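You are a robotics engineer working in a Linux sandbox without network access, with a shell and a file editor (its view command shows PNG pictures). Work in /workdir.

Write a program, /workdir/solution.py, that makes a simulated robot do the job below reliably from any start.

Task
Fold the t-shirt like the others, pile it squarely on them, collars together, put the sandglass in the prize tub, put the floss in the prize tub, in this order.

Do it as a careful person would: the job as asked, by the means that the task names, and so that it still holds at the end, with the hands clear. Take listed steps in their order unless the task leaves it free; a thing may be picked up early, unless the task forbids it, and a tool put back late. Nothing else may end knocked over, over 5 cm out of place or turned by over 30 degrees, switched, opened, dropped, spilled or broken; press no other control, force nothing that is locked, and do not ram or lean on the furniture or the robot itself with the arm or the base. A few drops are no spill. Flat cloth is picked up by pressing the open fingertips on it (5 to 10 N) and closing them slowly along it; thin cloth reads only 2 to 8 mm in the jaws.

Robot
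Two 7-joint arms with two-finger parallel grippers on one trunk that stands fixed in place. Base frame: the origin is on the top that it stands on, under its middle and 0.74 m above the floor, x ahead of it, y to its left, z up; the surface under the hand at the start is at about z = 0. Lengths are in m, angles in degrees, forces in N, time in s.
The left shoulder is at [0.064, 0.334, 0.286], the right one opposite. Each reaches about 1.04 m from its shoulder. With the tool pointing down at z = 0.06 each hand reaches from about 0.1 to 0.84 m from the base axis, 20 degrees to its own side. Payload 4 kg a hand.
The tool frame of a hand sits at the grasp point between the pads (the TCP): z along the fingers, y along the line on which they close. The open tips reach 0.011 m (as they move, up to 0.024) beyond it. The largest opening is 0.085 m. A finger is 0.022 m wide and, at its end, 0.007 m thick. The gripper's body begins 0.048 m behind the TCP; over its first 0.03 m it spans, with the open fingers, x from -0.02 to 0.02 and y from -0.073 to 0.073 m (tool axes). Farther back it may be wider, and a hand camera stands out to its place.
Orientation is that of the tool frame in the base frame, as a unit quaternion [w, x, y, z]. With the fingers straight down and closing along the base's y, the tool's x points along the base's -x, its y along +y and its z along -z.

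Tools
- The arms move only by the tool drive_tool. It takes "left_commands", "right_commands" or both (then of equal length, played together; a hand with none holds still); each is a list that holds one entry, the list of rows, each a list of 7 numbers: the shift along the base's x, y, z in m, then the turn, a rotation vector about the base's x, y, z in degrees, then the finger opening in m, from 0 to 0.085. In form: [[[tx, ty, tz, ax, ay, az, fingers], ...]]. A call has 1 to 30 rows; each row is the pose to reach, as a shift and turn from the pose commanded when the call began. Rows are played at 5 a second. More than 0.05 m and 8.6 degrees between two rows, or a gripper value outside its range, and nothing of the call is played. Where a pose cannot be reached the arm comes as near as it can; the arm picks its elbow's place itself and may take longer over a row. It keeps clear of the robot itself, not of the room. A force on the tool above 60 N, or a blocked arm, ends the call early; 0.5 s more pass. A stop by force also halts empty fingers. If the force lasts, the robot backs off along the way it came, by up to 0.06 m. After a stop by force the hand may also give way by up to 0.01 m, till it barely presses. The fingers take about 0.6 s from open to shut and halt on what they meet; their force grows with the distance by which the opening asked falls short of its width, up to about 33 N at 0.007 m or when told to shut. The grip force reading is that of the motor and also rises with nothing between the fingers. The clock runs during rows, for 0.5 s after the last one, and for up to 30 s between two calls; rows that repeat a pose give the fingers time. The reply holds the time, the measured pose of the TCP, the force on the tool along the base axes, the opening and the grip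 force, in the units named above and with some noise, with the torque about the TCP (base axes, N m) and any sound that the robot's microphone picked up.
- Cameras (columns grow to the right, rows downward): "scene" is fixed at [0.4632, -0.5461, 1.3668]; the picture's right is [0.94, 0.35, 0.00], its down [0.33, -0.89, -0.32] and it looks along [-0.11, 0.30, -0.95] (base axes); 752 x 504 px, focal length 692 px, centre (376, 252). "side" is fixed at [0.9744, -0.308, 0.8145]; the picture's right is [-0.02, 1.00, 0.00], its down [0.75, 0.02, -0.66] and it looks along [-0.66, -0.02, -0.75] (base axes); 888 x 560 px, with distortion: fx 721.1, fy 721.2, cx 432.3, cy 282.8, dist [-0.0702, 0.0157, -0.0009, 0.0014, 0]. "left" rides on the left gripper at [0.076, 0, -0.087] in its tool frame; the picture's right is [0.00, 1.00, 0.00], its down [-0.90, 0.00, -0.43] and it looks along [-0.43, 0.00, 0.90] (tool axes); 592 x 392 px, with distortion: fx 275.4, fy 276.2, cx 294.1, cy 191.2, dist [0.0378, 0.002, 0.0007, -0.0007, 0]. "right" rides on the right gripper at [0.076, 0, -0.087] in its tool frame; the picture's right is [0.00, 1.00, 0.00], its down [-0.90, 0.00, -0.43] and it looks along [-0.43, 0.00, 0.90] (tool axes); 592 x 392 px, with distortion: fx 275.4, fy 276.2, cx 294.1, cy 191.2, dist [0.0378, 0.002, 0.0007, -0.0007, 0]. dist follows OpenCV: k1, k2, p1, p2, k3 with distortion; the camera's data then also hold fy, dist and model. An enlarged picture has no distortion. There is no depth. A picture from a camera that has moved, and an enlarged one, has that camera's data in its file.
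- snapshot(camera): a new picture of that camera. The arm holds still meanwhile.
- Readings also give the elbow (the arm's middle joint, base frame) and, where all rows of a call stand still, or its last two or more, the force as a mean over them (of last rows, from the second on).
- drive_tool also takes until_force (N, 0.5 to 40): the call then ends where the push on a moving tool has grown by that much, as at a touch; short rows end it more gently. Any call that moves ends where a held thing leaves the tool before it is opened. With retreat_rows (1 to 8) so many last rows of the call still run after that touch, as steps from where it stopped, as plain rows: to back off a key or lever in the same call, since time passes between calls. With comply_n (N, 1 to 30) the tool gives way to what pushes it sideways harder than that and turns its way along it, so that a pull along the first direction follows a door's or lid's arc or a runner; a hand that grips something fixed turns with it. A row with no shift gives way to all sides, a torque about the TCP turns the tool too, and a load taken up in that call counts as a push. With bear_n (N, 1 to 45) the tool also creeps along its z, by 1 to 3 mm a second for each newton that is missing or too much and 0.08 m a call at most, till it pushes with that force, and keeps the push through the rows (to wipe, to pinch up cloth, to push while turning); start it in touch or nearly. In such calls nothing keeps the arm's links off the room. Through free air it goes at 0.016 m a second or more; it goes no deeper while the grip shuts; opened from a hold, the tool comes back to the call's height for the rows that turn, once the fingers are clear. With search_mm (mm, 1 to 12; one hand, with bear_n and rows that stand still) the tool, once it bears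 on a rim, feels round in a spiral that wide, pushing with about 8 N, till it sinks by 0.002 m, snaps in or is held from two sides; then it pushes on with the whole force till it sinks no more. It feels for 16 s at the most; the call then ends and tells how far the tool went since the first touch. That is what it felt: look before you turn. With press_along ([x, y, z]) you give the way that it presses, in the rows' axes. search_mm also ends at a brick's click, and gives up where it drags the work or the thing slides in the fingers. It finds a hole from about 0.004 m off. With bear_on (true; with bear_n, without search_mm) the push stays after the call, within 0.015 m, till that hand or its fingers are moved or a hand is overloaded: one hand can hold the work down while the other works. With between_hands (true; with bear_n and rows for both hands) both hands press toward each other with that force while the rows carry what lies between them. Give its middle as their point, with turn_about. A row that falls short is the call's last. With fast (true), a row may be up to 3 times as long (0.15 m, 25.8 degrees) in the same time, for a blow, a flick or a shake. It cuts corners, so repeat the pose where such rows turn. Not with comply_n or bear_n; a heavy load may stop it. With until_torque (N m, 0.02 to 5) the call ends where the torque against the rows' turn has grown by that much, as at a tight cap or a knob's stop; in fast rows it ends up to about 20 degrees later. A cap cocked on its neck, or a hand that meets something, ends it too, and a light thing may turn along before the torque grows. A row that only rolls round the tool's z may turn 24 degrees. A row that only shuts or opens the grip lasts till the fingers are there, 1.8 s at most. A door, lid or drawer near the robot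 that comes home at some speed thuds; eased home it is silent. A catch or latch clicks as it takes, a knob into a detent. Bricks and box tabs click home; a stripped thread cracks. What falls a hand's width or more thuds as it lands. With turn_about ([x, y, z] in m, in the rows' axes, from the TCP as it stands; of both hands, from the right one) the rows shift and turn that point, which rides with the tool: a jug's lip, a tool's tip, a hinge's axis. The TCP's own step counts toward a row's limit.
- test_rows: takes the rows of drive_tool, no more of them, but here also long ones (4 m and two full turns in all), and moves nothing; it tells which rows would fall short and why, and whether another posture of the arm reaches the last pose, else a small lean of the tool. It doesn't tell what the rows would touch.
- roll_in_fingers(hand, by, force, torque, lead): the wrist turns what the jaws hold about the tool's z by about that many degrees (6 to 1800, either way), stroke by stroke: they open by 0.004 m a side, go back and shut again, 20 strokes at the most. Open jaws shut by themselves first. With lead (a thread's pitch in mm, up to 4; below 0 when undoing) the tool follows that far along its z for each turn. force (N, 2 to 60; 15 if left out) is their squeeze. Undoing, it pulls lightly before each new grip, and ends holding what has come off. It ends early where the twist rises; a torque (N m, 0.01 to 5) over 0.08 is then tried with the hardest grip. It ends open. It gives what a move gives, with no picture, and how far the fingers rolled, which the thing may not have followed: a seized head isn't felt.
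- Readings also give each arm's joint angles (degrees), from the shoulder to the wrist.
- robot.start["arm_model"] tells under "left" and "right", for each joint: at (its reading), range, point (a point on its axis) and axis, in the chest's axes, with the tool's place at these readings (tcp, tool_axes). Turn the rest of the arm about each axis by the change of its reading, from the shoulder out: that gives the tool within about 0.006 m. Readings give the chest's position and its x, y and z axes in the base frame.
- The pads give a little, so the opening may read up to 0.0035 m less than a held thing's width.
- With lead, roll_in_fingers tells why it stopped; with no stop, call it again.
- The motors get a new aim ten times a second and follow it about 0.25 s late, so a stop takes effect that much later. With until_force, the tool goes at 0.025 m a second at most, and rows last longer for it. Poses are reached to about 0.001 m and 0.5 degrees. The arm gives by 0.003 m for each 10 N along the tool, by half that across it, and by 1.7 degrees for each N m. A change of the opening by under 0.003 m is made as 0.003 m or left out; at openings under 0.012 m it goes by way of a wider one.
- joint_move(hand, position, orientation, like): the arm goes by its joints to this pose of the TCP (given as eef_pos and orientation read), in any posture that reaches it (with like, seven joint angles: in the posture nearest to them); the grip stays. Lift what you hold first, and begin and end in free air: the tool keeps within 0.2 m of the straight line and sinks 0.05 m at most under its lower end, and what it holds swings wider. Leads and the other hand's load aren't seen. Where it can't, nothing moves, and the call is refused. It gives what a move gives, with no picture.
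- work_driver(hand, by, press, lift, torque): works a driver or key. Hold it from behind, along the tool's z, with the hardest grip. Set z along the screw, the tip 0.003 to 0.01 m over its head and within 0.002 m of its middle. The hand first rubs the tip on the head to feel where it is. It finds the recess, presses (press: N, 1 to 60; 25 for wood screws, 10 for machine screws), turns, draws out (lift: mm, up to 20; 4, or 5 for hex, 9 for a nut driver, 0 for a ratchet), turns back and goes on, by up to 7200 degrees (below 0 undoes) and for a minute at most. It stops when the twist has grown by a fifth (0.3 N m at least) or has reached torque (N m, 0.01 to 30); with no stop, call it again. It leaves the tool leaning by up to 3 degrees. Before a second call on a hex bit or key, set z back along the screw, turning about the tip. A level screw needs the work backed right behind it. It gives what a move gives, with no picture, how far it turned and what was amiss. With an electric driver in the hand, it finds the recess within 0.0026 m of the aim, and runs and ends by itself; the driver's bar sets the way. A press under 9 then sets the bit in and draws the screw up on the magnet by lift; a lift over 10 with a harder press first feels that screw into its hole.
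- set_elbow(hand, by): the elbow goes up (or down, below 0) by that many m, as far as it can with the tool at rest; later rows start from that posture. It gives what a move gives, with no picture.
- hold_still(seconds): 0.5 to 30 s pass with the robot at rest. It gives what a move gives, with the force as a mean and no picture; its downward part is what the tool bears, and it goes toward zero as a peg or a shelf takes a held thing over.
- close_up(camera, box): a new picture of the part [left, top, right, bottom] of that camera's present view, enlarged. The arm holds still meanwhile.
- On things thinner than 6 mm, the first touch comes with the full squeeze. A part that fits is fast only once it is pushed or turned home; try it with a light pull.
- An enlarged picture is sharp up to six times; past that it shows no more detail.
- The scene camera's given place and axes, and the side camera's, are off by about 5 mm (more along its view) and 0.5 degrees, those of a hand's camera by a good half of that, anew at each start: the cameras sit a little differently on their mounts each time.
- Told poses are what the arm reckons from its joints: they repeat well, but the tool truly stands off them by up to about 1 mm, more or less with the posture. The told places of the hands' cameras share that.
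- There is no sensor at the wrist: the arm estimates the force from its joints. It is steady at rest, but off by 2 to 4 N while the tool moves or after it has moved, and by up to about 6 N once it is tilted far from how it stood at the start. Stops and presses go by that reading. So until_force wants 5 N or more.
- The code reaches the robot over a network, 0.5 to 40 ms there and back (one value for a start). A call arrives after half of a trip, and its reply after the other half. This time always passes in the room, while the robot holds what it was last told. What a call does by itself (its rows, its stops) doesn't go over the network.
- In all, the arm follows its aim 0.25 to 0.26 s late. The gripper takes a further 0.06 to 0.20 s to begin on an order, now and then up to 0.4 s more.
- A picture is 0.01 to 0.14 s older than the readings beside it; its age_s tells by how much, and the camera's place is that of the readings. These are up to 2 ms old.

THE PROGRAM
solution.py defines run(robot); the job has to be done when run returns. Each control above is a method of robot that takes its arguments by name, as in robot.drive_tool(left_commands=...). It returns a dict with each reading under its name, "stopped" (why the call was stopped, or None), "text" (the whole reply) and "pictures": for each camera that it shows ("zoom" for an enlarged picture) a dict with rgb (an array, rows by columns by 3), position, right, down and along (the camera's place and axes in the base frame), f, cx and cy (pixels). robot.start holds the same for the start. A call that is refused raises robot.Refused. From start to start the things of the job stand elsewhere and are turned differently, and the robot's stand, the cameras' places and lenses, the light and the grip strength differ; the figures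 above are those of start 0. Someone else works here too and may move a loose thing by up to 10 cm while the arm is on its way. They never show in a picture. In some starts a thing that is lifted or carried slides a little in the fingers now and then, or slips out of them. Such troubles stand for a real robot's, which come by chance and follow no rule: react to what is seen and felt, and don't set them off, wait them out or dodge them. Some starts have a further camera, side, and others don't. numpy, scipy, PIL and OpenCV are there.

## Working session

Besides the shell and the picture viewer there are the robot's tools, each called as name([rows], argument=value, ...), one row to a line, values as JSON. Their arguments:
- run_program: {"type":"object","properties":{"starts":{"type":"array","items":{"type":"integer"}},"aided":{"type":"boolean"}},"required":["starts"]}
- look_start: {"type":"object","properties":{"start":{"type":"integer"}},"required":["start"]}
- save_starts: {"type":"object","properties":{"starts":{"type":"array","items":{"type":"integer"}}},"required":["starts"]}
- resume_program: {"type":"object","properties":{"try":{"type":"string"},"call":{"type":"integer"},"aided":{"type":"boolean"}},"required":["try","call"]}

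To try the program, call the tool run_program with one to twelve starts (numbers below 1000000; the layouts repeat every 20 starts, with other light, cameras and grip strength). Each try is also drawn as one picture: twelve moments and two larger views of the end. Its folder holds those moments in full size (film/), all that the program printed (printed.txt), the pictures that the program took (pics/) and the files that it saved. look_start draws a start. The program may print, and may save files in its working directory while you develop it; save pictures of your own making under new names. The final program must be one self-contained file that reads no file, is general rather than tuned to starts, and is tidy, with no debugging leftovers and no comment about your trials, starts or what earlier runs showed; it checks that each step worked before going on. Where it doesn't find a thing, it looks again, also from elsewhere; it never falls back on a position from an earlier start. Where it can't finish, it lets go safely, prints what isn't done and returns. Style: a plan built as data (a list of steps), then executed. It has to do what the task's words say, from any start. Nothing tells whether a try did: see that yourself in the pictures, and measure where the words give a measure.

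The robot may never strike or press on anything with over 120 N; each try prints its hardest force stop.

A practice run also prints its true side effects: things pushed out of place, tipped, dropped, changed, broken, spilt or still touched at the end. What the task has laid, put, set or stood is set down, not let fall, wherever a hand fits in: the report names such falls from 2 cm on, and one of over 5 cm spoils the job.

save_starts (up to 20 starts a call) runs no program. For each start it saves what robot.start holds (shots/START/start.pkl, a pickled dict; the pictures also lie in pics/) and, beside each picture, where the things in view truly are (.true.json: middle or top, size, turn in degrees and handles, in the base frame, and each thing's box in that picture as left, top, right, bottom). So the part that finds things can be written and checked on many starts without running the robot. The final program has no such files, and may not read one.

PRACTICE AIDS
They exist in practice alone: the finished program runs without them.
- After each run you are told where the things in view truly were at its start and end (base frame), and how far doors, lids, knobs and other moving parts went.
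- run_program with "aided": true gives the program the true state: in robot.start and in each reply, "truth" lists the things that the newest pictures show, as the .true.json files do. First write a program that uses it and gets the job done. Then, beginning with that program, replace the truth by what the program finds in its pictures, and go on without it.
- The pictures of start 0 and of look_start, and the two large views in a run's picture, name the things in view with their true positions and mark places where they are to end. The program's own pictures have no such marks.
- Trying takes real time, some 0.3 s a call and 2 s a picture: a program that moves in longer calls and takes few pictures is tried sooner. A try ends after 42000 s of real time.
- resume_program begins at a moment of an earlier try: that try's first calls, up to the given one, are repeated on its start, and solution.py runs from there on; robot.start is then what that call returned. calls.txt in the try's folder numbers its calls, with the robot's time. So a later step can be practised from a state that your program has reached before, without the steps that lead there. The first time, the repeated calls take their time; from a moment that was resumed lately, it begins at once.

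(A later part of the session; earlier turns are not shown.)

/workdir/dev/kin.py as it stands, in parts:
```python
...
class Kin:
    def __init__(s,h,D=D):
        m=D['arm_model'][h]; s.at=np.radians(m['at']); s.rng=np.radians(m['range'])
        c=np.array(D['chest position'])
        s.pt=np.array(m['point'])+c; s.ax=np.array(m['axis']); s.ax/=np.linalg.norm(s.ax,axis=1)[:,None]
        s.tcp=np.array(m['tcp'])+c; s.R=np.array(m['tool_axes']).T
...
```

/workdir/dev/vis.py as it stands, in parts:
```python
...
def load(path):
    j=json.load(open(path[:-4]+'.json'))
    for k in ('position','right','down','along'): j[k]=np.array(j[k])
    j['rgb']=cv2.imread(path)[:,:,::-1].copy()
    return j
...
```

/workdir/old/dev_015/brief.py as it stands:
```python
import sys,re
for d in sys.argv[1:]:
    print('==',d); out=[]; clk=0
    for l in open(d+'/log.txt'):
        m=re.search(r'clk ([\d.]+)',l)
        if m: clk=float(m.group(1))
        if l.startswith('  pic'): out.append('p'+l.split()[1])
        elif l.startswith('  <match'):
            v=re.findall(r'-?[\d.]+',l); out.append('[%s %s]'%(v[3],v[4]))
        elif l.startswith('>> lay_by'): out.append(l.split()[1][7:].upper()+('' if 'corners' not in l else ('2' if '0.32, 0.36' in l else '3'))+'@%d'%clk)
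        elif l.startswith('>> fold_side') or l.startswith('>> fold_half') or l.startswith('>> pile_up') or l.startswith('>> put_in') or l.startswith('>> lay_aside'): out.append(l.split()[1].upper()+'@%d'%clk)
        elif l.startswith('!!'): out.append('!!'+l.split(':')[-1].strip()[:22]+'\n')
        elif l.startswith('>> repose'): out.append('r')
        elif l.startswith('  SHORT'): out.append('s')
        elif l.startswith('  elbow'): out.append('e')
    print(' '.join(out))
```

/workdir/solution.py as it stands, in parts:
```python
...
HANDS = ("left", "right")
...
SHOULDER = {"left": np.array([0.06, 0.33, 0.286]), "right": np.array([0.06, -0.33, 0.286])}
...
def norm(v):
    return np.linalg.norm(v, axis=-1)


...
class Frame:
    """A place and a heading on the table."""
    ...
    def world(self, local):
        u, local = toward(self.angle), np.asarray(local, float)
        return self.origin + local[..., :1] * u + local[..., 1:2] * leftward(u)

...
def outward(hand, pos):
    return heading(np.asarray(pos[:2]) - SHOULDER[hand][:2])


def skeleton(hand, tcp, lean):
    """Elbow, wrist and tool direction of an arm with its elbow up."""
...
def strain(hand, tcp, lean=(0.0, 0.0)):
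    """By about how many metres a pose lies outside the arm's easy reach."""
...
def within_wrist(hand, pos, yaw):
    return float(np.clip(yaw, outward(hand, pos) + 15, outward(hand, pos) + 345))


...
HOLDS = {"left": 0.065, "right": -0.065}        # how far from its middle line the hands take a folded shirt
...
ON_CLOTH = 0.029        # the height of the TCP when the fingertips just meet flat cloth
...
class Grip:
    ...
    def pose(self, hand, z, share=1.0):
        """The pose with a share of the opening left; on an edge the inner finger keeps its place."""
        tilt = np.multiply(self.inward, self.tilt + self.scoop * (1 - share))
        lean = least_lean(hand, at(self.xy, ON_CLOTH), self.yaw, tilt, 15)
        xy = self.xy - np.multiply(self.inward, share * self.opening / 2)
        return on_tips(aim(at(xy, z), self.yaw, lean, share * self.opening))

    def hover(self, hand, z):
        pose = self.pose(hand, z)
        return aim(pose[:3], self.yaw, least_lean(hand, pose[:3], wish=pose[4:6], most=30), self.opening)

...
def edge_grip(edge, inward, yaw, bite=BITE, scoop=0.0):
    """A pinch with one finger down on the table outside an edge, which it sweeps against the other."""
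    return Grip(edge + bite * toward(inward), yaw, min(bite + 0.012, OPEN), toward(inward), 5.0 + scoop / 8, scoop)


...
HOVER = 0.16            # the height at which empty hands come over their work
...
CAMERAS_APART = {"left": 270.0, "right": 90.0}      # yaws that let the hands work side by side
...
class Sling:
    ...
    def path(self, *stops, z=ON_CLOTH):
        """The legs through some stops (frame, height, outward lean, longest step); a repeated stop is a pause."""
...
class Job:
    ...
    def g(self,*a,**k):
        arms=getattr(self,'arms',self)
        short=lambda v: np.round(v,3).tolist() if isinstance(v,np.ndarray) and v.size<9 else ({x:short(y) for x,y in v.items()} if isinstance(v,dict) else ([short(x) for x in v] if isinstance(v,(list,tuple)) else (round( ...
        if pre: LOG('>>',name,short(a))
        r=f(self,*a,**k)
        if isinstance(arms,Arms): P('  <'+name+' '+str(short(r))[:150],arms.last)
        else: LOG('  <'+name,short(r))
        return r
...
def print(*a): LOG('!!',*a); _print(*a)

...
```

```bash
cd /workdir && cat dev/see.py; cat dev/mock.py; python3 dev/brief.py runs/022_start16[013459] runs/022_start17[137] runs/022_start190; grep -c SHORT runs/022_*/log.txt; grep -h SHORT runs/022_*/log.txt | cut -c1-220
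```

```text
# ---------------------------------------------------------------- top views
# A top view is the table seen from straight above: rows run along x, columns along y.

RES = 0.001
MAP_CORNER, MAP_SHAPE = np.array([0.0, -0.75]), (850, 1500)
CLEAR_BOX = [106, 0, 482, 234]      # the part of a hand camera's picture that open fingers leave free
NEAR_BOX = [106, 40, 482, 340]      # the part that shows what lies under the fingers


def to_cell(xy):
    return (np.asarray(xy)[..., :2] - MAP_CORNER) / RES


def to_table(cell):
    return np.asarray(cell) * RES + MAP_CORNER


def sample(image, xy, order=0):
    return ndimage.map_coordinates(image, np.moveaxis(to_cell(xy), -1, 0), order=order, mode="nearest")


def painted(polygon):
    mask = np.zeros(MAP_SHAPE, np.uint8)
    cv2.fillPoly(mask, [np.round(to_cell(polygon)[:, ::-1]).astype(np.int32)], 1)
    return mask > 0


def distance_to(mask):
    return cv2.distanceTransform((~mask).astype(np.uint8), cv2.DIST_L2, 5) * RES


def points_of(mask):
    return to_table(np.argwhere(mask))


def area_of(mask):
    return np.count_nonzero(mask) * RES ** 2


def contour_of(mask):
    contours = cv2.findContours(mask.astype(np.uint8), cv2.RETR_EXTERNAL, cv2.CHAIN_APPROX_NONE)[0]
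    return to_table(max(contours, key=cv2.contourArea)[:, 0, ::-1])


def blobs(mask, least_area):
    """The connected parts of a mask, largest first."""
    count, labels, stats, _ = cv2.connectedComponentsWithStats(mask.astype(np.uint8))
    order = sorted(range(1, count), key=lambda k: -stats[k, cv2.CC_STAT_AREA])
    return [labels == k for k in order if stats[k, cv2.CC_STAT_AREA] * RES ** 2 >= least_area]


def enclosing_box(points):
    """The least rectangle round some points: its frame, x along the long side, and its two sides."""
    (x, y), (a, b), angle = cv2.minAreaRect(np.asarray(points, np.float32) * 1000)
    return Frame(np.array([x, y]) / 1000, angle if a >= b else angle + 90), max(a, b) / 1000, min(a, b) / 1000


def top_view(pictures, z=0.0):
    """Maps enlarged pictures onto the level z; gives colours and where they are known. Earlier pictures win."""
    rgb, seen = np.zeros(MAP_SHAPE + (3,), np.uint8), np.zeros(MAP_SHAPE, bool)
    for p in pictures:
        lens = np.array([[p["f"], 0, p["cx"]], [0, p["f"], p["cy"]], [0, 0, 1]])
        plane = np.column_stack([[0, RES, 0], [RES, 0, 0], at(MAP_CORNER, z) - p["position"]])
        warp = lens @ np.array([p["right"], p["down"], p["along"]]) @ plane
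        layer, inside = (cv2.warpPerspective(image, warp, MAP_SHAPE[::-1], flags=cv2.INTER_LINEAR | cv2.WARP_INVERSE_MAP)
                         for image in (p["rgb"], np.full(p["rgb"].shape[:2], 255, np.uint8)))
        new = (inside == 255) & ~seen
        rgb[new], seen = layer[new], seen | new
    return rgb, seen


def filled(mask):
    return painted(contour_of(mask))


def grown(mask, margin):
    return distance_to(mask) <= margin


def hues(rgb):
    """The logarithms of red over green and of blue over green."""
    r, g, b = cv2.split(np.log(cv2.GaussianBlur(rgb, (0, 0), 1.0).astype(np.float32) + 4))
    return r - g, b - g


def table_colour(rgb):
    """The colour of the commonest hue in a picture."""
    red, blue_ = hues(rgb)
    counts, reds, blues = np.histogram2d(red.ravel(), blue_.ravel(), 40, [[-0.6, 0.2], [-0.3, 0.5]])
    i, j = np.unravel_index(np.argmax(ndimage.gaussian_filter(counts, 1.0)), counts.shape)
    return np.median(rgb[np.hypot(red - reds[i] - 0.01, blue_ - blues[j] - 0.01) < 0.07], 0)


# These tests take pictures that are balanced so that the table looks grey.

def orange(rgb):
    red, blue_ = hues(rgb)
    return (red > 0.26) & (red - blue_ > 0.6)


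def green(rgb):
    red, blue_ = hues(rgb)
    return (red < -0.1) & (blue_ < -0.14)


def purple(rgb):
    red, blue_ = hues(rgb)
    return (red > 0.1) & (blue_ > 0.1)


def blue(rgb):
    red, blue_ = hues(rgb)
    return (red < -0.14) & (blue_ > 0.16)


def far_edge(rgb, seen):
    """Where the grey of the table ends, along x."""
    middle = seen & painted(rectangle(0.4, 0.85, -0.4, 0.4))
    red, blue_ = hues(rgb)
    grey = middle & (np.abs(red - blue_) < 0.13)
    rows = np.flatnonzero(grey.sum(1) > 0.45 * np.maximum(middle.sum(1), 100))
    return rows.max() * RES + MAP_CORNER[0] if len(rows) else 0.6


def print_on(mask, cloth):
    """The white print: the largest hole in a patch of cloth."""
    holes = blobs(mask & ~cloth, 0.0008)
    return holes[0] if holes else np.zeros(MAP_SHAPE, bool)

import sys,os,json,pickle,glob,time
sys.path.insert(0,'/workdir'); sys.path.insert(0,'/workdir/dev')
os.makedirs('/tmp/900_start0',exist_ok=True); os.chdir('/tmp/900_start0')
import numpy as np,cv2
from scipy.spatial.transform import Rotation as R
import solution as S
from solution import *
from mont import mont
class Mock:
    class Refused(Exception): pass
    def __init__(s,n):
        s.T={t['name']:t for t in json.load(open(f'/workdir/runs/007_start{n}/truth1.json')) if 'centre' in t}
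        s.edge={20:.679,21:.724,22:.726,23:.678,25:.632,27:.673,30:.731,32:.633,33:.747,34:.731,37:.73,39:.73}[n]
        s.p={'left':np.array([0.456,-0.058,0.37]),'right':np.array([0.43,-0.6,0.28])}; s.r={h:R.from_quat([0,1,0,0]) for h in HANDS}; s.o={h:0.085 for h in HANDS}
        s.c=np.array(s.T['orange t-shirt']['centre'][:2])+0.1*toward(np.arange(0,360,30))*np.array([1.3]+[1]*11)[:,None]; s.tooth=None; s.clock=0; s.worst=[]; s.obj=False
        s.start=s.read()
    def read(s):
        d={'stopped':None,'clock':round(s.clock,1),'text':''}
        for h in HANDS:
            x,y,z,w=s.r[h].as_quat(); t=s.r[h].apply([0,0,1]); lean=unit(t[:2])*np.degrees(np.arccos(np.clip(-t[2],-1,1)))
            d.update({h+'_eef_pos':np.round(s.p[h],4).tolist(),h+'_orientation':[w,x,y,z],h+'_opening':max(s.o[h],0.006) if not s.obj or s.o[h]>0.02 else s.o[h]+0.008,h+'_joint angles':[0,20,0,80,0,80,SIDE[h]*outward(h,s.p[h])],h+'_elbow':skeleton(h,s.p[h],lean)[0].tolist()})
        return d
    def drive_tool(s,left_commands=None,right_commands=None,fast=False,**k):
        for h,c in (('left',left_commands),('right',right_commands)):
            if c is None: continue
            rows=np.array(c[0]); assert len(rows)<=30 and np.isfinite(rows).all(), rows
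            prev=np.zeros(7)
            for row in rows:
                assert norm(row[:3]-prev[:3])<=(0.15 if fast else 0.05),row
                assert np.degrees((R.from_rotvec(row[3:6],degrees=True)*R.from_rotvec(prev[3:6],degrees=True).inv()).magnitude())<=(25.8 if fast else 8.6)
                assert 0<=row[6]<=0.085; prev=row
                t=(R.from_rotvec(row[3:6],degrees=True)*s.r[h]).apply([0,0,1]); lean=unit(t[:2])*np.degrees(np.arccos(np.clip(-t[2],-1,1)))
                s.worst.append((round(float(strain(h,s.p[h]+row[:3],lean)),3),h,np.round(s.p[h]+row[:3],2).tolist(),round(float(norm(lean))),s.stage))
            s.p[h]=s.p[h]+rows[-1,:3]; s.r[h]=R.from_rotvec(rows[-1,3:6],degrees=True)*s.r[h]; s.o[h]=rows[-1,6]; n=len(rows)
        s.clock+=0.2*n+0.5
        d=s.read()
        if k.get('until_force') and not s.obj and s.p['left'][2]<0.05:
            s.p['left'][2]=0.076; d=s.read(); d['stopped']='force'
        return d
    stage=''
    def test_rows(s,left_commands=None,right_commands=None):
        for c in (left_commands,right_commands):
            if c is not None: assert len(c[0])<=30 and np.isfinite(np.array(c[0])).all()
        return {'text':'every row is in reach'}
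    def layers(s):
        def box(t,k=1): return Frame(np.array(t['centre'][:2]),t['yaw']).world(rectangle(-t['size'][0]/2,t['size'][0]/2,-t['size'][1]/2,t['size'][1]/2)*k)
        T=s.T; p=T['folded orange t-shirt']; F=Frame(np.array(p['centre'][:2]),p['yaw']-90)
        L=[(rectangle(0,s.edge,-0.7,0.7),0,(130,150,160)),(box(p),0.052,(180,115,55)),(F.world(rectangle(0,0.08,-0.034,0.034)),0.052,(230,230,230)),(box(T['prize tub']),0.037,(80,150,95)),
           (np.array(T['sandglass']['centre'][:2])+0.0135*toward(np.arange(0,360,20)),0.076,(135,103,180)),(box(T['floss']),0.048,(65,120,190))]
        if s.c is not None: L.append((s.c,0.005,(180,115,55)))
        if s.tooth is not None: L.append((s.tooth,0.005,(230,230,230)))
        return L
    def close_up(s,camera,box):
        r=s.r[camera]; k=592/(box[2]-box[0])
        c=dict(position=s.p[camera]+r.apply(CAMERA_ON_TOOL),right=r.apply([0,1,0]),down=r.apply([-.903,0,-.429]),along=r.apply([-.429,0,.903]),f=275.4*k,cx=(294-box[0])*k,cy=(191-box[1])*k)
        im=np.full((int((box[3]-box[1])*k),592,3),(150,148,135),np.uint8)
        from vis import project
        for poly,z,col in s.layers():
            uv=project(c,at(outline_points(poly,0.02) if z==0 else poly,z)); uv=uv[np.isfinite(uv).all(1)]
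            if len(uv)>2: cv2.fillPoly(im,[np.clip(uv*16,-1e6,1e6).astype(np.int32)],col,cv2.LINE_AA,4)
        c['rgb']=im; return {'pictures':{'zoom':c}}
def go(n,face):
    m=Mock(n); shots=[]
    def draw(tag,job,pts=()):
        im=np.full(MAP_SHAPE+(3,),90,np.uint8)
        for poly,z,col in m.layers(): cv2.fillPoly(im,[to_cell(poly)[:,::-1].astype(np.int32)],col[::-1])
        for h in HANDS:
            cv2.circle(im,tuple(to_cell(SHOULDER[h])[::-1].astype(int).tolist()),46,(255,255,255),-1)
        for h,p in dict(pts).items(): cv2.putText(im,h[0].upper(),tuple(to_cell(p)[::-1].astype(int).tolist()),0,2,(0,0,255),4)
        cv2.putText(im,f'{n} {tag}',(200,60),0,2,(0,0,0),4); shots.append(im[:800,150:1400])
    lay=Job.lay; fo=Job.fold_over; cnt=[0]; pit=Job.touch_down; pu=Job.check_pile; gr=Job.grasp
    def lay2(self,cloth,options,depth):
        m.stage='lay%d'%cnt[0]; got=[]
        la=Sling.laying
        def la2(sl,centre,target,*a,**k): got.append((sl,target)); return la(sl,centre,target,*a,**k)
        Sling.laying=la2
        try: r=lay(self,cloth,options,depth)
        finally: Sling.laying=la
        sl,target=got[-1]; m.tooth=None; r=dict(zip(sl.offset,r))
        if depth>0.48: m.c=target.world([(-0.015,0),(0.3,0.08),(0.44,0.07),(0.47,0),(0.3,-0.08)])
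        elif depth==0.33 and cnt[0]==1:
            T=LAID_ASKEW; a,b=T[0]*0+(0.292,-0.243),np.array((0,0.158))
            mid=(a+b)/2; F=Frame(mid,heading(b-a)-90); L=F.local(T)
            if L.mean(0)[0]<0: L=-L
            m.c=target.world(L)
        elif depth==0.33: m.c=target.world((LAID_BY_SLEEVES-(0.292,0))*(-1,1))
        else:
            F=target.ahead(-BITE); m.c=F.world(SHIRT); m.F=F
            flips.append(1)
        cnt[0]+=1; draw('lay',self,r); return list(r.values())
    flips=[]; Cloth.face_up=lambda c,F: bool(face and not flips)
    keep=[]
    def fo2(self,*a):
        m.stage='fold'; fo(self,*a); done.append(1); m.c=m.F.world([folded(SHIRT,(-1,)),folded(SHIRT,(-1,1)),PACKET+(0.215,0)][len(done)-1])
        if len(done)==3: m.stage='pile'
    done=[]
    def pu2(self): m.c=m.tooth=None; pu(self); m.obj=True; m.stage='prize'
    def gr2(self,name,hand): m.name=name; return gr(self,name,hand)
    def td(self,hand,z,step):
        if self.arms.laden[hand]: m.T[m.name]['centre'][:2]=m.p[hand][:2]
        return pit(self,hand,z,step)
    Job.lay,Job.fold_over,Job.check_pile,Job.touch_down,Job.grasp=lay2,fo2,pu2,td,gr2
    t=time.time()
    try: S.run(m)
    finally: Job.lay,Job.fold_over,Job.check_pile,Job.touch_down,Job.grasp=lay,fo,pu,pit,gr
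    w={}
    for x in sorted(m.worst): w[x[-1]]=x[:-1]
    print(n,'clock',round(m.clock),'cpu',round(time.time()-t),'lays',cnt[0],{k:v for k,v in w.items() if v[0]>0.02},'lean',max(x[3] for x in m.worst),'effort',round(float(effort(m.F,FOLD_STATIONS)),3))
    return (shots+[shots[0]*0]*7)[:7]
if __name__=='__main__':
    open('log.txt','w'); ims=[]
    for n in map(int,sys.argv[1:]): ims+=go(n,0)[:5]+go(n,1)[3:5]
    mont(ims,'/workdir/v/m.png',7,270)
== runs/022_start160
t p1 p2 p3 e s p4 [0.258 0.000 h0.204 UP] TIP@15 p5 [0.449 0.001 h0.230] TIP@33 U U U U U U r p6 [0.436 0.000 h0.240] ENDS@72 p7 [0.471 0.000 h0.050 UP] TRAILING@90 e p8 [0.969 0.000 h0.007 UP] HEM@114 p9 [1.000 0.000 h0.008 FLAT] HEM@137 U p10 FOLD_SIDE@158 p11 [1.0 0.0] FOLD_SIDE@174 p12 [1.0 0.0] TUCK_IN@188 p13 [0.998 0.0] FOLD_HALF@191 p14 [0.999 0.0] e PILE_UP@210 e p15 p16 [0.99 0.0] {a -0.107 0.116 b -0.092 0.092 edges -0.089 0.090 tooth 0.0000 0.000 0.000} e t e p17 {a -0.115 0.105 b -0.089 0.094 edges -0.087 0.092 tooth 0.0055 0.039 -0.003} PUT_IN_TUB@251 p18 p19 p20 p21 s p22 PUT_IN_TUB@278 p23 p24 e p25 p26 s p27 END@304
== runs/022_start161
p1 p2 p3 e s p4 [0.260 0.000 h0.207 UP] TIP@14 e p5 [0.459 0.000 h0.237] ENDS@36 e p6 [0.782 0.000 h0.005 UP] HEM@56 p7 [0.968 0.000 h0.009] HEM@77 p8 FOLD_SIDE@94 p9 [1.0 0.0] FOLD_SIDE@111 p10 [1.0 0.0] TUCK_IN@123 p11 [1.0 0.0] FOLD_HALF@125 p12 [1.0 0.0] e e PILE_UP@146 e p13 e p14 [0.999 0.001] {a -0.109 0.123 b -0.092 0.090 edges -0.090 0.089 tooth 0.0000 0.000 0.000} e p15 {a -0.114 0.107 b -0.088 0.099 edges -0.086 0.097 tooth 0.0057 0.032 0.008} PUT_IN_TUB@178 p16 p17 p18 e p19 p20 s p21 PUT_IN_TUB@205 p22 p23 e p24 p25 s p26 END@230
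== runs/022_start163
t p1 p2 p3 e s p4 [0.227 0.000 h0.217] TIP@16 e p5 [0.410 0.001 h0.229] ENDS@36 p6 [0.432 0.000 h0.272] TRAILING@58 p7 [0.828 0.001 h0.021 UP] HEM@77 p8 [0.999 0.000 h0.008 FLAT] HEM@99 s p9 FOLD_SIDE@120 p10 [1.0 0.0] FOLD_SIDE@138 p11 [1.0 0.0] TUCK_IN@152 p12 [1.0 0.0] FOLD_HALF@154 p13 [1.0 0.0] e PILE_UP@174 t e p14 p15 [0.999 0.0] {a -0.111 0.122 b -0.092 0.093 edges -0.090 0.090 tooth 0.0000 0.000 0.000} e t e p16 {a -0.128 0.102 b -0.103 0.089 edges -0.098 0.087 tooth 0.0057 0.023 -0.008} PUT_IN_TUB@213 p17 p18 p19 e p20 p21 s p22 PUT_IN_TUB@237 p23 e p24 p25 e p26 p27 s p28 END@266
== runs/022_start164
t p1 p2 p3 e s p4 [0.255 0.000 h0.205 UP] TIP@16 p5 [0.428 0.001 h0.247] ENDS@33 p6 [0.816 0.000 h0.007] HEM@49 e e e r p7 [1.000 0.000 h0.006 FLAT] HEM@92 t r r s p8 FOLD_SIDE@116 p9 [1.0 0.0] FOLD_SIDE@131 p10 [0.999 0.0] TUCK_IN@144 p11 [1.0 0.0] FOLD_HALF@146 p12 [0.999 0.0] e PILE_UP@165 e p13 p14 [0.999 0.0] {a -0.108 0.120 b -0.090 0.089 edges -0.088 0.088 tooth 0.0000 0.000 0.000} e e e p15 {a -0.122 0.099 b -0.089 0.096 edges -0.085 0.094 tooth 0.0060 0.025 -0.001} PUT_IN_TUB@202 e p16 p17 p18 e p19 p20 s e p21 PUT_IN_TUB@234 p22 p23 p24 p25 s e p26 END@264
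== runs/022_start165
p1 p2 p3 s p4 [0.230 0.000 h0.203] TIP@14 U U U U e p5 [0.421 0.000 h0.243] TIP@41 p6 [0.484 0.001 h0.234] ENDS@59 e p7 [0.579 0.002 h0.052] SLEEVES@81 p8 [0.463 0.003 h0.177] TIP@99 p9 [0.507 0.005 h0.225] ENDS@117 e p10 [0.753 0.008 h0.012 UP] HEM@137 e e U U p11 p12 [0.999 0.000 h0.013 FLAT] HEM@162 e e e p13 FOLD_SIDE@191 p14 [1.0 0.0] e FOLD_SIDE@211 p15 [1.0 0.0] e TUCK_IN@225 p16 [1.0 0.0] FOLD_HALF@228 p17 [1.0 0.0] e PILE_UP@247 e p18 p19 [0.994 0.0] {a -0.110 0.121 b -0.100 0.097 edges -0.096 0.092 tooth 0.0000 0.000 0.000} e e e p20 {a -0.116 0.106 b -0.098 0.107 edges -0.091 0.103 tooth 0.0058 0.046 0.001} PUT_IN_TUB@284 p21 p22 p23 e p24 p25 s e p26 PUT_IN_TUB@314 p27 p28 e p29 p30 s e p31 END@346
== runs/022_start169
t p1 p2 p3 s p4 [0.253 0.000 h0.206 UP] TIP@13 p5 [0.396 0.000 h0.254] ENDS@30 p6 [0.713 0.007 h0.010] HEM@47 e p7 [1.000 0.000 h0.010 FLAT] HEM@70 p8 FOLD_SIDE@89 p9 [1.0 0.0] FOLD_SIDE@105 p10 [0.999 0.0] TUCK_IN@118 p11 [1.0 0.0] FOLD_HALF@121 p12 [1.0 0.0] PILE_UP@136 e e p13 p14 [0.997 0.0] {a -0.109 0.120 b -0.093 0.091 edges -0.090 0.090 tooth 0.0000 0.000 0.000} e p15 {a -0.115 0.111 b -0.088 0.097 edges -0.086 0.096 tooth 0.0059 0.035 0.003} PUT_IN_TUB@172 e p16 p17 p18 p19 p20 s e p21 PUT_IN_TUB@203 p22 p23 e p24 p25 s e p26 END@232
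== runs/022_start171
t p1 p2 p3 s p4 [0.230 0.000 h0.212] TIP@14 p5 [0.478 0.000 h0.230] TIP@32 U U U U U U p6 [0.581 0.006 h0.226] ENDS@69 e p7 [0.494 0.000 h0.227 UP] SLEEVES@95 p8 [0.853 0.002 h0.020 UP] HEM@114 e e p9 p10 [0.950 0.000 h0.023 UP] HEM@141 p11 [0.994 0.000 h0.019 FLAT] HEM@164 e s p12 FOLD_SIDE@185 p13 [0.999 0.0] e FOLD_SIDE@200 p14 [0.999 0.0] TUCK_IN@215 p15 [0.993 0.0] FOLD_HALF@217 p16 [0.993 0.0] e PILE_UP@233 e p17 p18 [0.996 0.003] {a -0.112 0.127 b -0.091 0.088 edges -0.084 0.086 tooth 0.0000 0.000 0.000} e e p19 {a -0.122 0.106 b -0.096 0.088 edges -0.086 0.086 tooth 0.0060 0.029 -0.003} PUT_IN_TUB@272 p20 p21 p22 e p23 p24 s p25 PUT_IN_TUB@298 p26 e p27 e p28 p29 s p30 END@329
== runs/022_start173
p1 p2 p3 e s p4 [0.232 0.000 h0.202] TIP@16 p5 [0.466 0.000 h0.229] TIP@32 p6 [0.443 0.002 h0.204] ENDS@50 e p7 [0.651 0.021 h0.014 UP] HEM@69 e e U U p8 [0.999 0.000 h0.015 FLAT] HEM@92 e e p9 FOLD_SIDE@119 p10 [1.0 0.0] FOLD_SIDE@136 p11 [1.0 0.0] e TUCK_IN@153 p12 [1.0 0.0] FOLD_HALF@156 p13 [1.0 0.0] PILE_UP@171 e p14 p15 [0.999 0.002] {a -0.111 0.125 b -0.095 0.097 edges -0.093 0.095 tooth 0.0000 0.000 0.000} e e s t e p16 {a -0.118 0.107 b -0.102 0.096 edges -0.099 0.095 tooth 0.0057 0.034 -0.013} PUT_IN_TUB@218 e p17 p18 p19 p20 p21 s e p22 PUT_IN_TUB@252 p23 p24 p25 p26 s e p27 END@284
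== runs/022_start177
p1 p2 p3 e s p4 [0.232 0.000 h0.203] TIP@14 p5 [0.462 0.003 h0.228] ENDS@31 p6 [0.700 0.001 h0.054] SLEEVES@54 e p7 [0.804 0.000 h0.009 UP] HEM@74 e e U U p8 p9 [0.999 0.000 h0.013 FLAT] HEM@98 p10 FOLD_SIDE@121 p11 [1.0 0.0] FOLD_SIDE@137 p12 [0.997 0.0] TUCK_IN@150 p13 [1.0 0.0] FOLD_HALF@152 p14 [1.0 0.0] PILE_UP@168 e p15 e p16 [0.998 0.001] {a -0.110 0.123 b -0.093 0.093 edges -0.091 0.091 tooth 0.0000 0.000 0.000} e e p17 {a -0.128 0.101 b -0.097 0.094 edges -0.095 0.092 tooth 0.0054 0.030 -0.008} PUT_IN_TUB@204 e p18 p19 e p20 p21 s p22 PUT_IN_TUB@233 p23 p24 e p25 p26 s p27 END@257
== runs/022_start190
p1 p2 p3 s p4 [0.229 0.000 h0.205] TIP@13 p5 [0.490 0.002 h0.101] TIP@31 p6 [0.470 0.004 h0.238] ENDS@51 p7 [0.415 0.000 h0.277] TRAILING@70 e p8 [0.808 0.000 h0.030] HEM@89 e e e r p9 [0.824 0.069 h0.038] HEM@129 s e p10 FOLD_SIDE@149 p11 [1.0 0.0] e FOLD_SIDE@170 p12 [0.998 0.0] TUCK_IN@184 p13 [1.0 0.0] FOLD_HALF@186 p14 [1.0 0.0] e PILE_UP@201 e p15 p16 [0.995 0.0] {a -0.108 0.119 b -0.097 0.097 edges -0.096 0.095 tooth 0.0000 0.000 0.000} p17 {a -0.116 0.106 b -0.095 0.108 edges -0.093 0.101 tooth 0.0058 0.041 0.004} PUT_IN_TUB@233 p18 e p19 p20 p21 p22 s p23 PUT_IN_TUB@256 p24 p25 p26 p27 s p28 END@279
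runs/022_start160/log.txt:3
runs/022_start161/log.txt:3
runs/022_start163/log.txt:4
runs/022_start164/log.txt:4
runs/022_start165/log.txt:3
runs/022_start167/log.txt:5
runs/022_start169/log.txt:3
runs/022_start170/log.txt:3
runs/022_start171/log.txt:4
runs/022_start173/log.txt:4
runs/022_start177/log.txt:3
runs/022_start190/log.txt:4
  SHORT stopped in row 24 (left hand): the force on the tool changed by as much as was asked; the commanded pose now lies on the row's line, as far along as the tool got []
  SHORT stopped in row 20 (right hand): the force on the tool changed by as much as was asked; the commanded pose now lies on the row's line, as far along as the tool got []
  SHORT stopped in row 20 (right hand): the force on the tool changed by as much as was asked; the commanded pose now lies on the row's line, as far along as the tool got []
  SHORT stopped in row 24 (left hand): the force on the tool changed by as much as was asked; the commanded pose now lies on the row's line, as far along as the tool got []
  SHORT stopped in row 20 (right hand): the force on the tool changed by as much as was asked; the commanded pose now lies on the row's line, as far along as the tool got []
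  SHORT stopped in row 20 (right hand): the force on the tool changed by as much as was asked; the commanded pose now lies on the row's line, as far along as the tool got []
  SHORT stopped in row 23 (left hand): the force on the tool changed by as much as was asked; the commanded pose now lies on the row's line, as far along as the tool got []
  SHORT None ['right hand out of reach, approached as far as the arm can: row 4 (row 4: joint 4 at its end (1 is at the shoulder); short by 0.012 m and 0.0 degrees)']
  SHORT stopped in row 20 (right hand): the force on the tool changed by as much as was asked; the commanded pose now lies on the row's line, as far along as the tool got []
  SHORT stopped in row 20 (right hand): the force on the tool changed by as much as was asked; the commanded pose now lies on the row's line, as far along as the tool got []
  SHORT stopped in row 24 (left hand): the force on the tool changed by as much as was asked; the commanded pose now lies on the row's line, as far along as the tool got []
  SHORT None ['right hand out of reach, approached as far as the arm can: row 3 (row 3: joint 4 at its end (1 is at the shoulder); short by 0.006 m and 0.0 degrees)']
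  SHORT stopped in row 20 (right hand): the force on the tool changed by as much as was asked; the commanded pose now lies on the row's line, as far along as the tool got []
  SHORT stopped in row 20 (right hand): the force on the tool changed by as much as was asked; the commanded pose now lies on the row's line, as far along as the tool got []
  SHORT stopped in row 24 (left hand): the force on the tool changed by as much as was asked; the commanded pose now lies on the row's line, as far along as the tool got []
  SHORT stopped in row 20 (right hand): the force on the tool changed by as much as was asked; the commanded pose now lies on the row's line, as far along as the tool got []
  SHORT stopped in row 21 (right hand): the force on the tool changed by as much as was asked; the commanded pose now lies on the row's line, as far along as the tool got []
  SHORT stopped in row 24 (left hand): the force on the tool changed by as much as was asked; the commanded pose now lies on the row's line, as far along as the tool got []
  SHORT None ['right hand out of reach, approached as far as the arm can: row 2 (row 2: joint 4 at its end (1 is at the shoulder); short by 0.003 m and 0.0 degrees)']
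  SHORT None ['right hand out of reach, approached as far as the arm can: row 3 (row 3: joint 4 at its end (1 is at the shoulder); short by 0.012 m and 0.0 degrees)']
  SHORT stopped in row 20 (right hand): the force on the tool changed by as much as was asked; the commanded pose now lies on the row's line, as far along as the tool got []
  SHORT stopped in row 20 (right hand): the force on the tool changed by as much as was asked; the commanded pose now lies on the row's line, as far along as the tool got []
  SHORT stopped in row 24 (left hand): the force on the tool changed by as much as was asked; the commanded pose now lies on the row's line, as far along as the tool got []
  SHORT stopped in row 20 (right hand): the force on the tool changed by as much as was asked; the commanded pose now lies on the row's line, as far along as the tool got []
  SHORT stopped in row 20 (right hand): the force on the tool changed by as much as was asked; the commanded pose now lies on the row's line, as far along as the tool got []
  SHORT stopped in row 24 (left hand): the force on the tool changed by as much as was asked; the commanded pose now lies on the row's line, as far along as the tool got []
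  SHORT None ['right hand out of reach, approached as far as the arm can: row 2 (row 2: joint 4 at its end (1 is at the shoulder); short by 0.006 m and 0.0 degrees)']
  SHORT None ['right hand out of reach, approached as far as the arm can: row 3 (row 3: joint 4 at its end (1 is at the shoulder); short by 0.012 m and 0.0 degrees)']
  SHORT stopped in row 23 (left hand): the force on the tool changed by as much as was asked; the commanded pose now lies on the row's line, as far along as the tool got []
  SHORT None ['right hand out of reach, approached as far as the arm can: row 3 (row 3: joint 4 at its end (1 is at the shoulder); short by 0.009 m and 0.0 degrees)']
  SHORT stopped in row 20 (right hand): the force on the tool changed by as much as was asked; the commanded pose now lies on the row's line, as far along as the tool got []
  SHORT stopped in row 20 (right hand): the force on the tool changed by as much as was asked; the commanded pose now lies on the row's line, as far along as the tool got []
  SHORT stopped in row 24 (left hand): the force on the tool changed by as much as was asked; the commanded pose now lies on the row's line, as far along as the tool got []
  SHORT None ['left hand out of reach, approached as far as the arm can: row 3 (row 3: joint 4 at its end (1 is at the shoulder); short by 0.01 m and 0.0 degrees)']
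  SHORT stopped in row 20 (right hand): the force on the tool changed by as much as was asked; the commanded pose now lies on the row's line, as far along as the tool got []
  SHORT stopped in row 20 (right hand): the force on the tool changed by as much as was asked; the commanded pose now lies on the row's line, as far along as the tool got []
  SHORT stopped in row 24 (left hand): the force on the tool changed by as much as was asked; the commanded pose now lies on the row's line, as far along as the tool got []
  SHORT stopped in row 20 (right hand): the force on the tool changed by as much as was asked; the commanded pose now lies on the row's line, as far along as the tool got []
  SHORT stopped in row 20 (right hand): the force on the tool changed by as much as was asked; the commanded pose now lies on the row's line, as far along as the tool got []
  SHORT stopped in row 23 (left hand): the force on the tool changed by as much as was asked; the commanded pose now lies on the row's line, as far along as the tool got []
  SHORT None ['right hand out of reach, approached as far as the arm can: row 4 (row 4: joint 4 at its end (1 is at the shoulder); short by 0.011 m and 0.0 degrees)']
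  SHORT stopped in row 20 (right hand): the force on the tool changed by as much as was asked; the commanded pose now lies on the row's line, as far along as the tool got []
  SHORT stopped in row 21 (right hand): the force on the tool changed by as much as was asked; the commanded pose now lies on the row's line, as far along as the tool got []
```

```bash
cd /workdir && cat > /tmp/a.py <<'E'
import sys,os,pickle
sys.path.insert(0,'/workdir'); sys.path.insert(0,'/workdir/dev')
os.makedirs('/tmp/900_start0',exist_ok=True); os.chdir('/tmp/900_start0')
from solution import *
from kin import Kin
import glob
for f in sorted(glob.glob('/workdir/shots/*/start.pkl'))[:20]:
    D=pickle.load(open(f,'rb'))
    K=Kin('right',D)
    print(f,np.round(D['chest position'],3),np.round(K.pt[0],3),np.round(K.pt[1],3),np.round(K.ax[0],2),np.round(np.degrees(K.rng[[1,3,5,6]])).tolist())
K=Kin('right')
for o,a in (((0.174,-0.067),23.255),((0.19,-0.071),25.12),((0.19,-0.074),17.785)):
    F=Frame(np.array(o),a)
    for hand in HANDS:
        xy=F.world((-0.002,HOLDS[hand])); g=edge_grip(xy,a,within_wrist(hand,xy,a+CAMERAS_APART[hand]))
        for p in (g.hover(hand,HOVER),g.pose(hand,ON_CLOTH),g.pose(hand,ON_CLOTH,0)):
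            e,w,t=skeleton(hand,p[:3],p[4:6])
            print(hand,np.round(p,3),'span',round(norm(w-SHOULDER[hand]),3),'out',round(outward(hand,p)),'strain',round(float(strain(hand,p[:3],p[4:6])),3))
E
python3 /tmp/a.py
```

```text
/workdir/shots/0/start.pkl [-0.    -0.     0.286] [ 0.06  -0.33   0.157] [ 0.057 -0.335  0.286] [0. 0. 1.] [[-126.0, 126.0], [2.0, 145.0], [-117.0, 117.0], [-175.0, 175.0]]
/workdir/shots/1/start.pkl [-0.    -0.     0.286] [ 0.06  -0.33   0.157] [ 0.065 -0.328  0.286] [0. 0. 1.] [[-126.0, 126.0], [2.0, 145.0], [-117.0, 117.0], [-175.0, 175.0]]
/workdir/shots/10/start.pkl [-0.     0.     0.286] [ 0.06  -0.33   0.157] [ 0.062 -0.334  0.286] [0. 0. 1.] [[-126.0, 126.0], [2.0, 145.0], [-117.0, 117.0], [-175.0, 175.0]]
/workdir/shots/11/start.pkl [-0.    -0.     0.286] [ 0.06  -0.33   0.158] [ 0.061 -0.335  0.286] [0. 0. 1.] [[-126.0, 126.0], [2.0, 145.0], [-117.0, 117.0], [-175.0, 175.0]]
/workdir/shots/12/start.pkl [ 0.    -0.     0.286] [ 0.06  -0.33   0.158] [ 0.06  -0.335  0.286] [0. 0. 1.] [[-126.0, 126.0], [2.0, 145.0], [-117.0, 117.0], [-175.0, 175.0]]
/workdir/shots/13/start.pkl [-0.    -0.     0.286] [ 0.06  -0.33   0.158] [ 0.058 -0.335  0.286] [0. 0. 1.] [[-126.0, 126.0], [2.0, 145.0], [-117.0, 117.0], [-175.0, 175.0]]
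/workdir/shots/14/start.pkl [-0.     0.     0.286] [ 0.06  -0.33   0.158] [ 0.062 -0.335  0.286] [0. 0. 1.] [[-126.0, 126.0], [2.0, 145.0], [-117.0, 117.0], [-175.0, 175.0]]
/workdir/shots/15/start.pkl [ 0.    -0.     0.286] [ 0.06  -0.33   0.158] [ 0.062 -0.335  0.286] [0. 0. 1.] [[-126.0, 126.0], [2.0, 145.0], [-117.0, 117.0], [-175.0, 175.0]]
/workdir/shots/16/start.pkl [ 0.    -0.     0.286] [ 0.06  -0.33   0.158] [ 0.059 -0.335  0.286] [0. 0. 1.] [[-126.0, 126.0], [2.0, 145.0], [-117.0, 117.0], [-175.0, 175.0]]
/workdir/shots/17/start.pkl [-0.    -0.     0.286] [ 0.06  -0.33   0.158] [ 0.065 -0.328  0.286] [0. 0. 1.] [[-126.0, 126.0], [2.0, 145.0], [-117.0, 117.0], [-175.0, 175.0]]
/workdir/shots/18/start.pkl [-0.    -0.     0.286] [ 0.06  -0.33   0.158] [ 0.063 -0.335  0.286] [0. 0. 1.] [[-126.0, 126.0], [2.0, 145.0], [-117.0, 117.0], [-175.0, 175.0]]
/workdir/shots/19/start.pkl [-0.    -0.     0.286] [ 0.06  -0.33   0.158] [ 0.063 -0.334  0.286] [0. 0. 1.] [[-126.0, 126.0], [2.0, 145.0], [-117.0, 117.0], [-175.0, 175.0]]
/workdir/shots/2/start.pkl [-0.    -0.     0.286] [ 0.06  -0.33   0.158] [ 0.061 -0.335  0.286] [0. 0. 1.] [[-126.0, 126.0], [2.0, 145.0], [-117.0, 117.0], [-175.0, 175.0]]
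/workdir/shots/3/start.pkl [-0.     0.     0.286] [ 0.06  -0.33   0.158] [ 0.057 -0.335  0.286] [0. 0. 1.] [[-126.0, 126.0], [2.0, 145.0], [-117.0, 117.0], [-175.0, 175.0]]
/workdir/shots/4/start.pkl [-0.     0.     0.286] [ 0.06  -0.33   0.158] [ 0.061 -0.335  0.286] [0. 0. 1.] [[-126.0, 126.0], [2.0, 145.0], [-117.0, 117.0], [-175.0, 175.0]]
/workdir/shots/5/start.pkl [ 0.    -0.     0.286] [ 0.06  -0.33   0.158] [ 0.06  -0.335  0.286] [0. 0. 1.] [[-126.0, 126.0], [2.0, 145.0], [-117.0, 117.0], [-175.0, 175.0]]
/workdir/shots/6/start.pkl [-0.    -0.     0.286] [ 0.06  -0.33   0.158] [ 0.061 -0.335  0.286] [0. 0. 1.] [[-126.0, 126.0], [2.0, 145.0], [-117.0, 117.0], [-175.0, 175.0]]
/workdir/shots/7/start.pkl [ 0.    -0.     0.286] [ 0.06  -0.33   0.157] [ 0.062 -0.335  0.286] [0. 0. 1.] [[-126.0, 126.0], [2.0, 145.0], [-117.0, 117.0], [-175.0, 175.0]]
/workdir/shots/8/start.pkl [0.    0.    0.286] [ 0.06  -0.33   0.157] [ 0.064 -0.334  0.286] [0. 0. 1.] [[-126.0, 126.0], [2.0, 145.0], [-117.0, 117.0], [-175.0, 175.0]]
/workdir/shots/9/start.pkl [-0.    -0.     0.286] [ 0.06  -0.33   0.158] [ 0.059 -0.335  0.286] [0. 0. 1.] [[-126.0, 126.0], [2.0, 145.0], [-117.0, 117.0], [-175.0, 175.0]]
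left [ 1.51000e-01 -6.00000e-03  1.60000e-01  2.69352e+02  4.59400e+00
  1.97400e+00  3.80000e-02] span 0.398 out -75 strain 0.0
left [ 1.51000e-01 -6.00000e-03  2.90000e-02  2.69352e+02  4.59400e+00
  1.97400e+00  3.80000e-02] span 0.357 out -75 strain 0.0
left [1.68000e-01 1.00000e-03 2.90000e-02 2.69352e+02 4.59400e+00 1.97400e+00
 0.00000e+00] span 0.353 out -72 strain 0.0
right [ 2.02000e-01 -1.25000e-01  1.60000e-01  1.13255e+02  2.70800e+00
 -2.23100e+00  3.80000e-02] span 0.311 out 55 strain 0.0
right [ 2.02000e-01 -1.25000e-01  2.90000e-02  1.13255e+02  4.98900e+00
  1.05500e+00  3.80000e-02] span 0.236 out 55 strain 0.014
right [ 2.20000e-01 -1.18000e-01  2.90000e-02  1.13255e+02  4.98900e+00
  1.05500e+00  0.00000e+00] span 0.251 out 53 strain 0.0
left [ 1.65000e-01 -1.10000e-02  1.60000e-01  2.71346e+02  4.52700e+00
  2.12300e+00  3.80000e-02] span 0.405 out -73 strain 0.0
left [ 1.65000e-01 -1.10000e-02  2.90000e-02  2.71346e+02  4.52700e+00
  2.12300e+00  3.80000e-02] span 0.365 out -73 strain 0.0
left [ 1.82000e-01 -3.00000e-03  2.90000e-02  2.71346e+02  4.52700e+00
  2.12300e+00  0.00000e+00] span 0.362 out -70 strain 0.0
right [ 2.2000e-01 -1.2900e-01  1.6000e-01  1.1512e+02  2.6590e+00 -2.2500e-01
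  3.8000e-02] span 0.31 out 51 strain 0.0
right [ 2.2000e-01 -1.2900e-01  2.9000e-02  1.1512e+02  4.5270e+00  2.1230e+00
  3.8000e-02] span 0.239 out 51 strain 0.011
right [ 2.3700e-01 -1.2100e-01  2.9000e-02  1.1512e+02  4.5270e+00  2.1230e+00
  0.0000e+00] span 0.255 out 50 strain 0.0
left [ 1.73000e-01 -1.10000e-02  1.60000e-01  2.72528e+02  4.76100e+00
  1.52700e+00  3.80000e-02] span 0.404 out -72 strain 0.0
left [ 1.73000e-01 -1.10000e-02  2.90000e-02  2.72528e+02  4.76100e+00
  1.52700e+00  3.80000e-02] span 0.364 out -72 strain 0.0
left [ 1.91000e-01 -5.00000e-03  2.90000e-02  2.72528e+02  4.76100e+00
  1.52700e+00  0.00000e+00] span 0.363 out -69 strain 0.0
right [ 2.12000e-01 -1.35000e-01  1.60000e-01  1.07785e+02  2.60500e+00
 -2.57800e+00  3.80000e-02] span 0.311 out 52 strain 0.0
right [ 2.12000e-01 -1.35000e-01  2.90000e-02  1.07785e+02  5.06600e+00
  5.75000e-01  3.80000e-02] span 0.235 out 52 strain 0.015
right [ 2.31000e-01 -1.29000e-01  2.90000e-02  1.07785e+02  5.06600e+00
  5.75000e-01  0.00000e+00] span 0.25 out 50 strain 0.0
```

```bash
cd /workdir && python3 -c "
import cv2
im=cv2.imread('runs/022_start160/film.png'); print(im.shape)
cv2.imwrite('v/f.png',cv2.resize(im,None,fx=0.7,fy=0.7,interpolation=cv2.INTER_AREA))"; grep -h "pile Pile" runs/022_*/log.txt | cut -c1-200
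```

```text
(1000, 1280, 3)
  pile Pile(frame=Frame(origin=array([0.44967746, 0.37225763]), angle=np.float64(31.879608154296875)), length=0.21609292602539062, width=0.1783561096191406, top=np.float64(0.048499999999999995))
  pile Pile(frame=Frame(origin=array([0.44727795, 0.37160721]), angle=np.float64(31.75942039489746)), length=0.2161961669921875, width=0.1783355712890625, top=np.float64(0.048499999999999995))
  pile Pile(frame=Frame(origin=array([0.53857373, 0.47509146]), angle=np.float64(2.3373031616210938)), length=0.21852691650390624, width=0.17974642944335936, top=np.float64(0.047900000000000005))
  pile Pile(frame=Frame(origin=array([0.53810834, 0.4755433 ]), angle=np.float64(2.361377239227295)), length=0.21762953186035155, width=0.17999195861816406, top=np.float64(0.047900000000000005))
  pile Pile(frame=Frame(origin=array([0.45219717, 0.31872925]), angle=np.float64(31.5689640045166)), length=0.22073797607421874, width=0.18204159545898438, top=np.float64(0.049800000000000004))
  pile Pile(frame=Frame(origin=array([0.45213077, 0.31840115]), angle=np.float64(31.26373863220215)), length=0.22078565979003906, width=0.18233364868164062, top=np.float64(0.049800000000000004))
  pile Pile(frame=Frame(origin=array([0.43190262, 0.32909769]), angle=np.float64(-8.69549560546875)), length=0.21767457580566407, width=0.18004995727539064, top=np.float64(0.046599999999999996))
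  pile Pile(frame=Frame(origin=array([0.43172464, 0.32837686]), angle=np.float64(-9.462181091308594)), length=0.2176445770263672, width=0.18054209899902343, top=np.float64(0.046599999999999996))
  pile Pile(frame=Frame(origin=array([0.48349716, 0.41942529]), angle=np.float64(0.0)), length=0.22203131103515625, width=0.1818446044921875, top=np.float64(0.047900000000000005))
  pile Pile(frame=Frame(origin=array([0.48374744, 0.41844272]), angle=np.float64(-0.643768310546875)), length=0.22144862365722656, width=0.18157008361816407, top=np.float64(0.047900000000000005))
  pile Pile(frame=Frame(origin=array([0.51209271, 0.40116748]), angle=np.float64(-8.746162414550781)), length=0.2174351806640625, width=0.17862387084960937, top=np.float64(0.0478))
  pile Pile(frame=Frame(origin=array([0.51185913, 0.40069125]), angle=np.float64(-8.797401428222656)), length=0.2170019836425781, width=0.17873458862304686, top=np.float64(0.0478))
  pile Pile(frame=Frame(origin=array([0.49962119, 0.30585062]), angle=np.float64(-7.594642639160156)), length=0.2188760986328125, width=0.17973184204101564, top=np.float64(0.0482))
  pile Pile(frame=Frame(origin=array([0.50008554, 0.30579874]), angle=np.float64(-7.8533172607421875)), length=0.21815184020996095, width=0.18008413696289063, top=np.float64(0.0482))
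  pile Pile(frame=Frame(origin=array([0.48546698, 0.36908459]), angle=np.float64(-23.90204620361328)), length=0.21605453491210938, width=0.17869459533691406, top=np.float64(0.047599999999999996))
  pile Pile(frame=Frame(origin=array([0.49576379, 0.42119873]), angle=np.float64(-12.652534484863281)), length=0.21602049255371095, width=0.17789683532714845, top=np.float64(0.049400000000000006))
  pile Pile(frame=Frame(origin=array([0.49596149, 0.4211756 ]), angle=np.float64(-12.893760681152344)), length=0.2160186767578125, width=0.1780927734375, top=np.float64(0.049400000000000006))
  pile Pile(frame=Frame(origin=array([0.42005743, 0.41386032]), angle=np.float64(32.38067626953125)), length=0.220596923828125, width=0.1811543273925781, top=np.float64(0.047900000000000005))
  pile Pile(frame=Frame(origin=array([0.42049341, 0.41421179]), angle=np.float64(32.275657653808594)), length=0.22049032592773438, width=0.18123835754394532, top=np.float64(0.047900000000000005))
  pile Pile(frame=Frame(origin=array([0.49326135, 0.51798944]), angle=np.float64(17.353967666625977)), length=0.2192740478515625, width=0.18018016052246094, top=np.float64(0.0477))
  pile Pile(frame=Frame(origin=array([0.4933493 , 0.51776013]), angle=np.float64(17.354053497314453)), length=0.21926821899414062, width=0.18017527770996095, top=np.float64(0.0477))
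  pile Pile(frame=Frame(origin=array([0.48929242, 0.37277835]), angle=np.float64(-22.932113647460938)), length=0.2176092071533203, width=0.17853025817871093, top=np.float64(0.04989999999999999))
  pile Pile(frame=Frame(origin=array([0.48908582, 0.37203424]), angle=np.float64(-23.198532104492188)), length=0.21736036682128906, width=0.17848490905761719, top=np.float64(0.04989999999999999))
```

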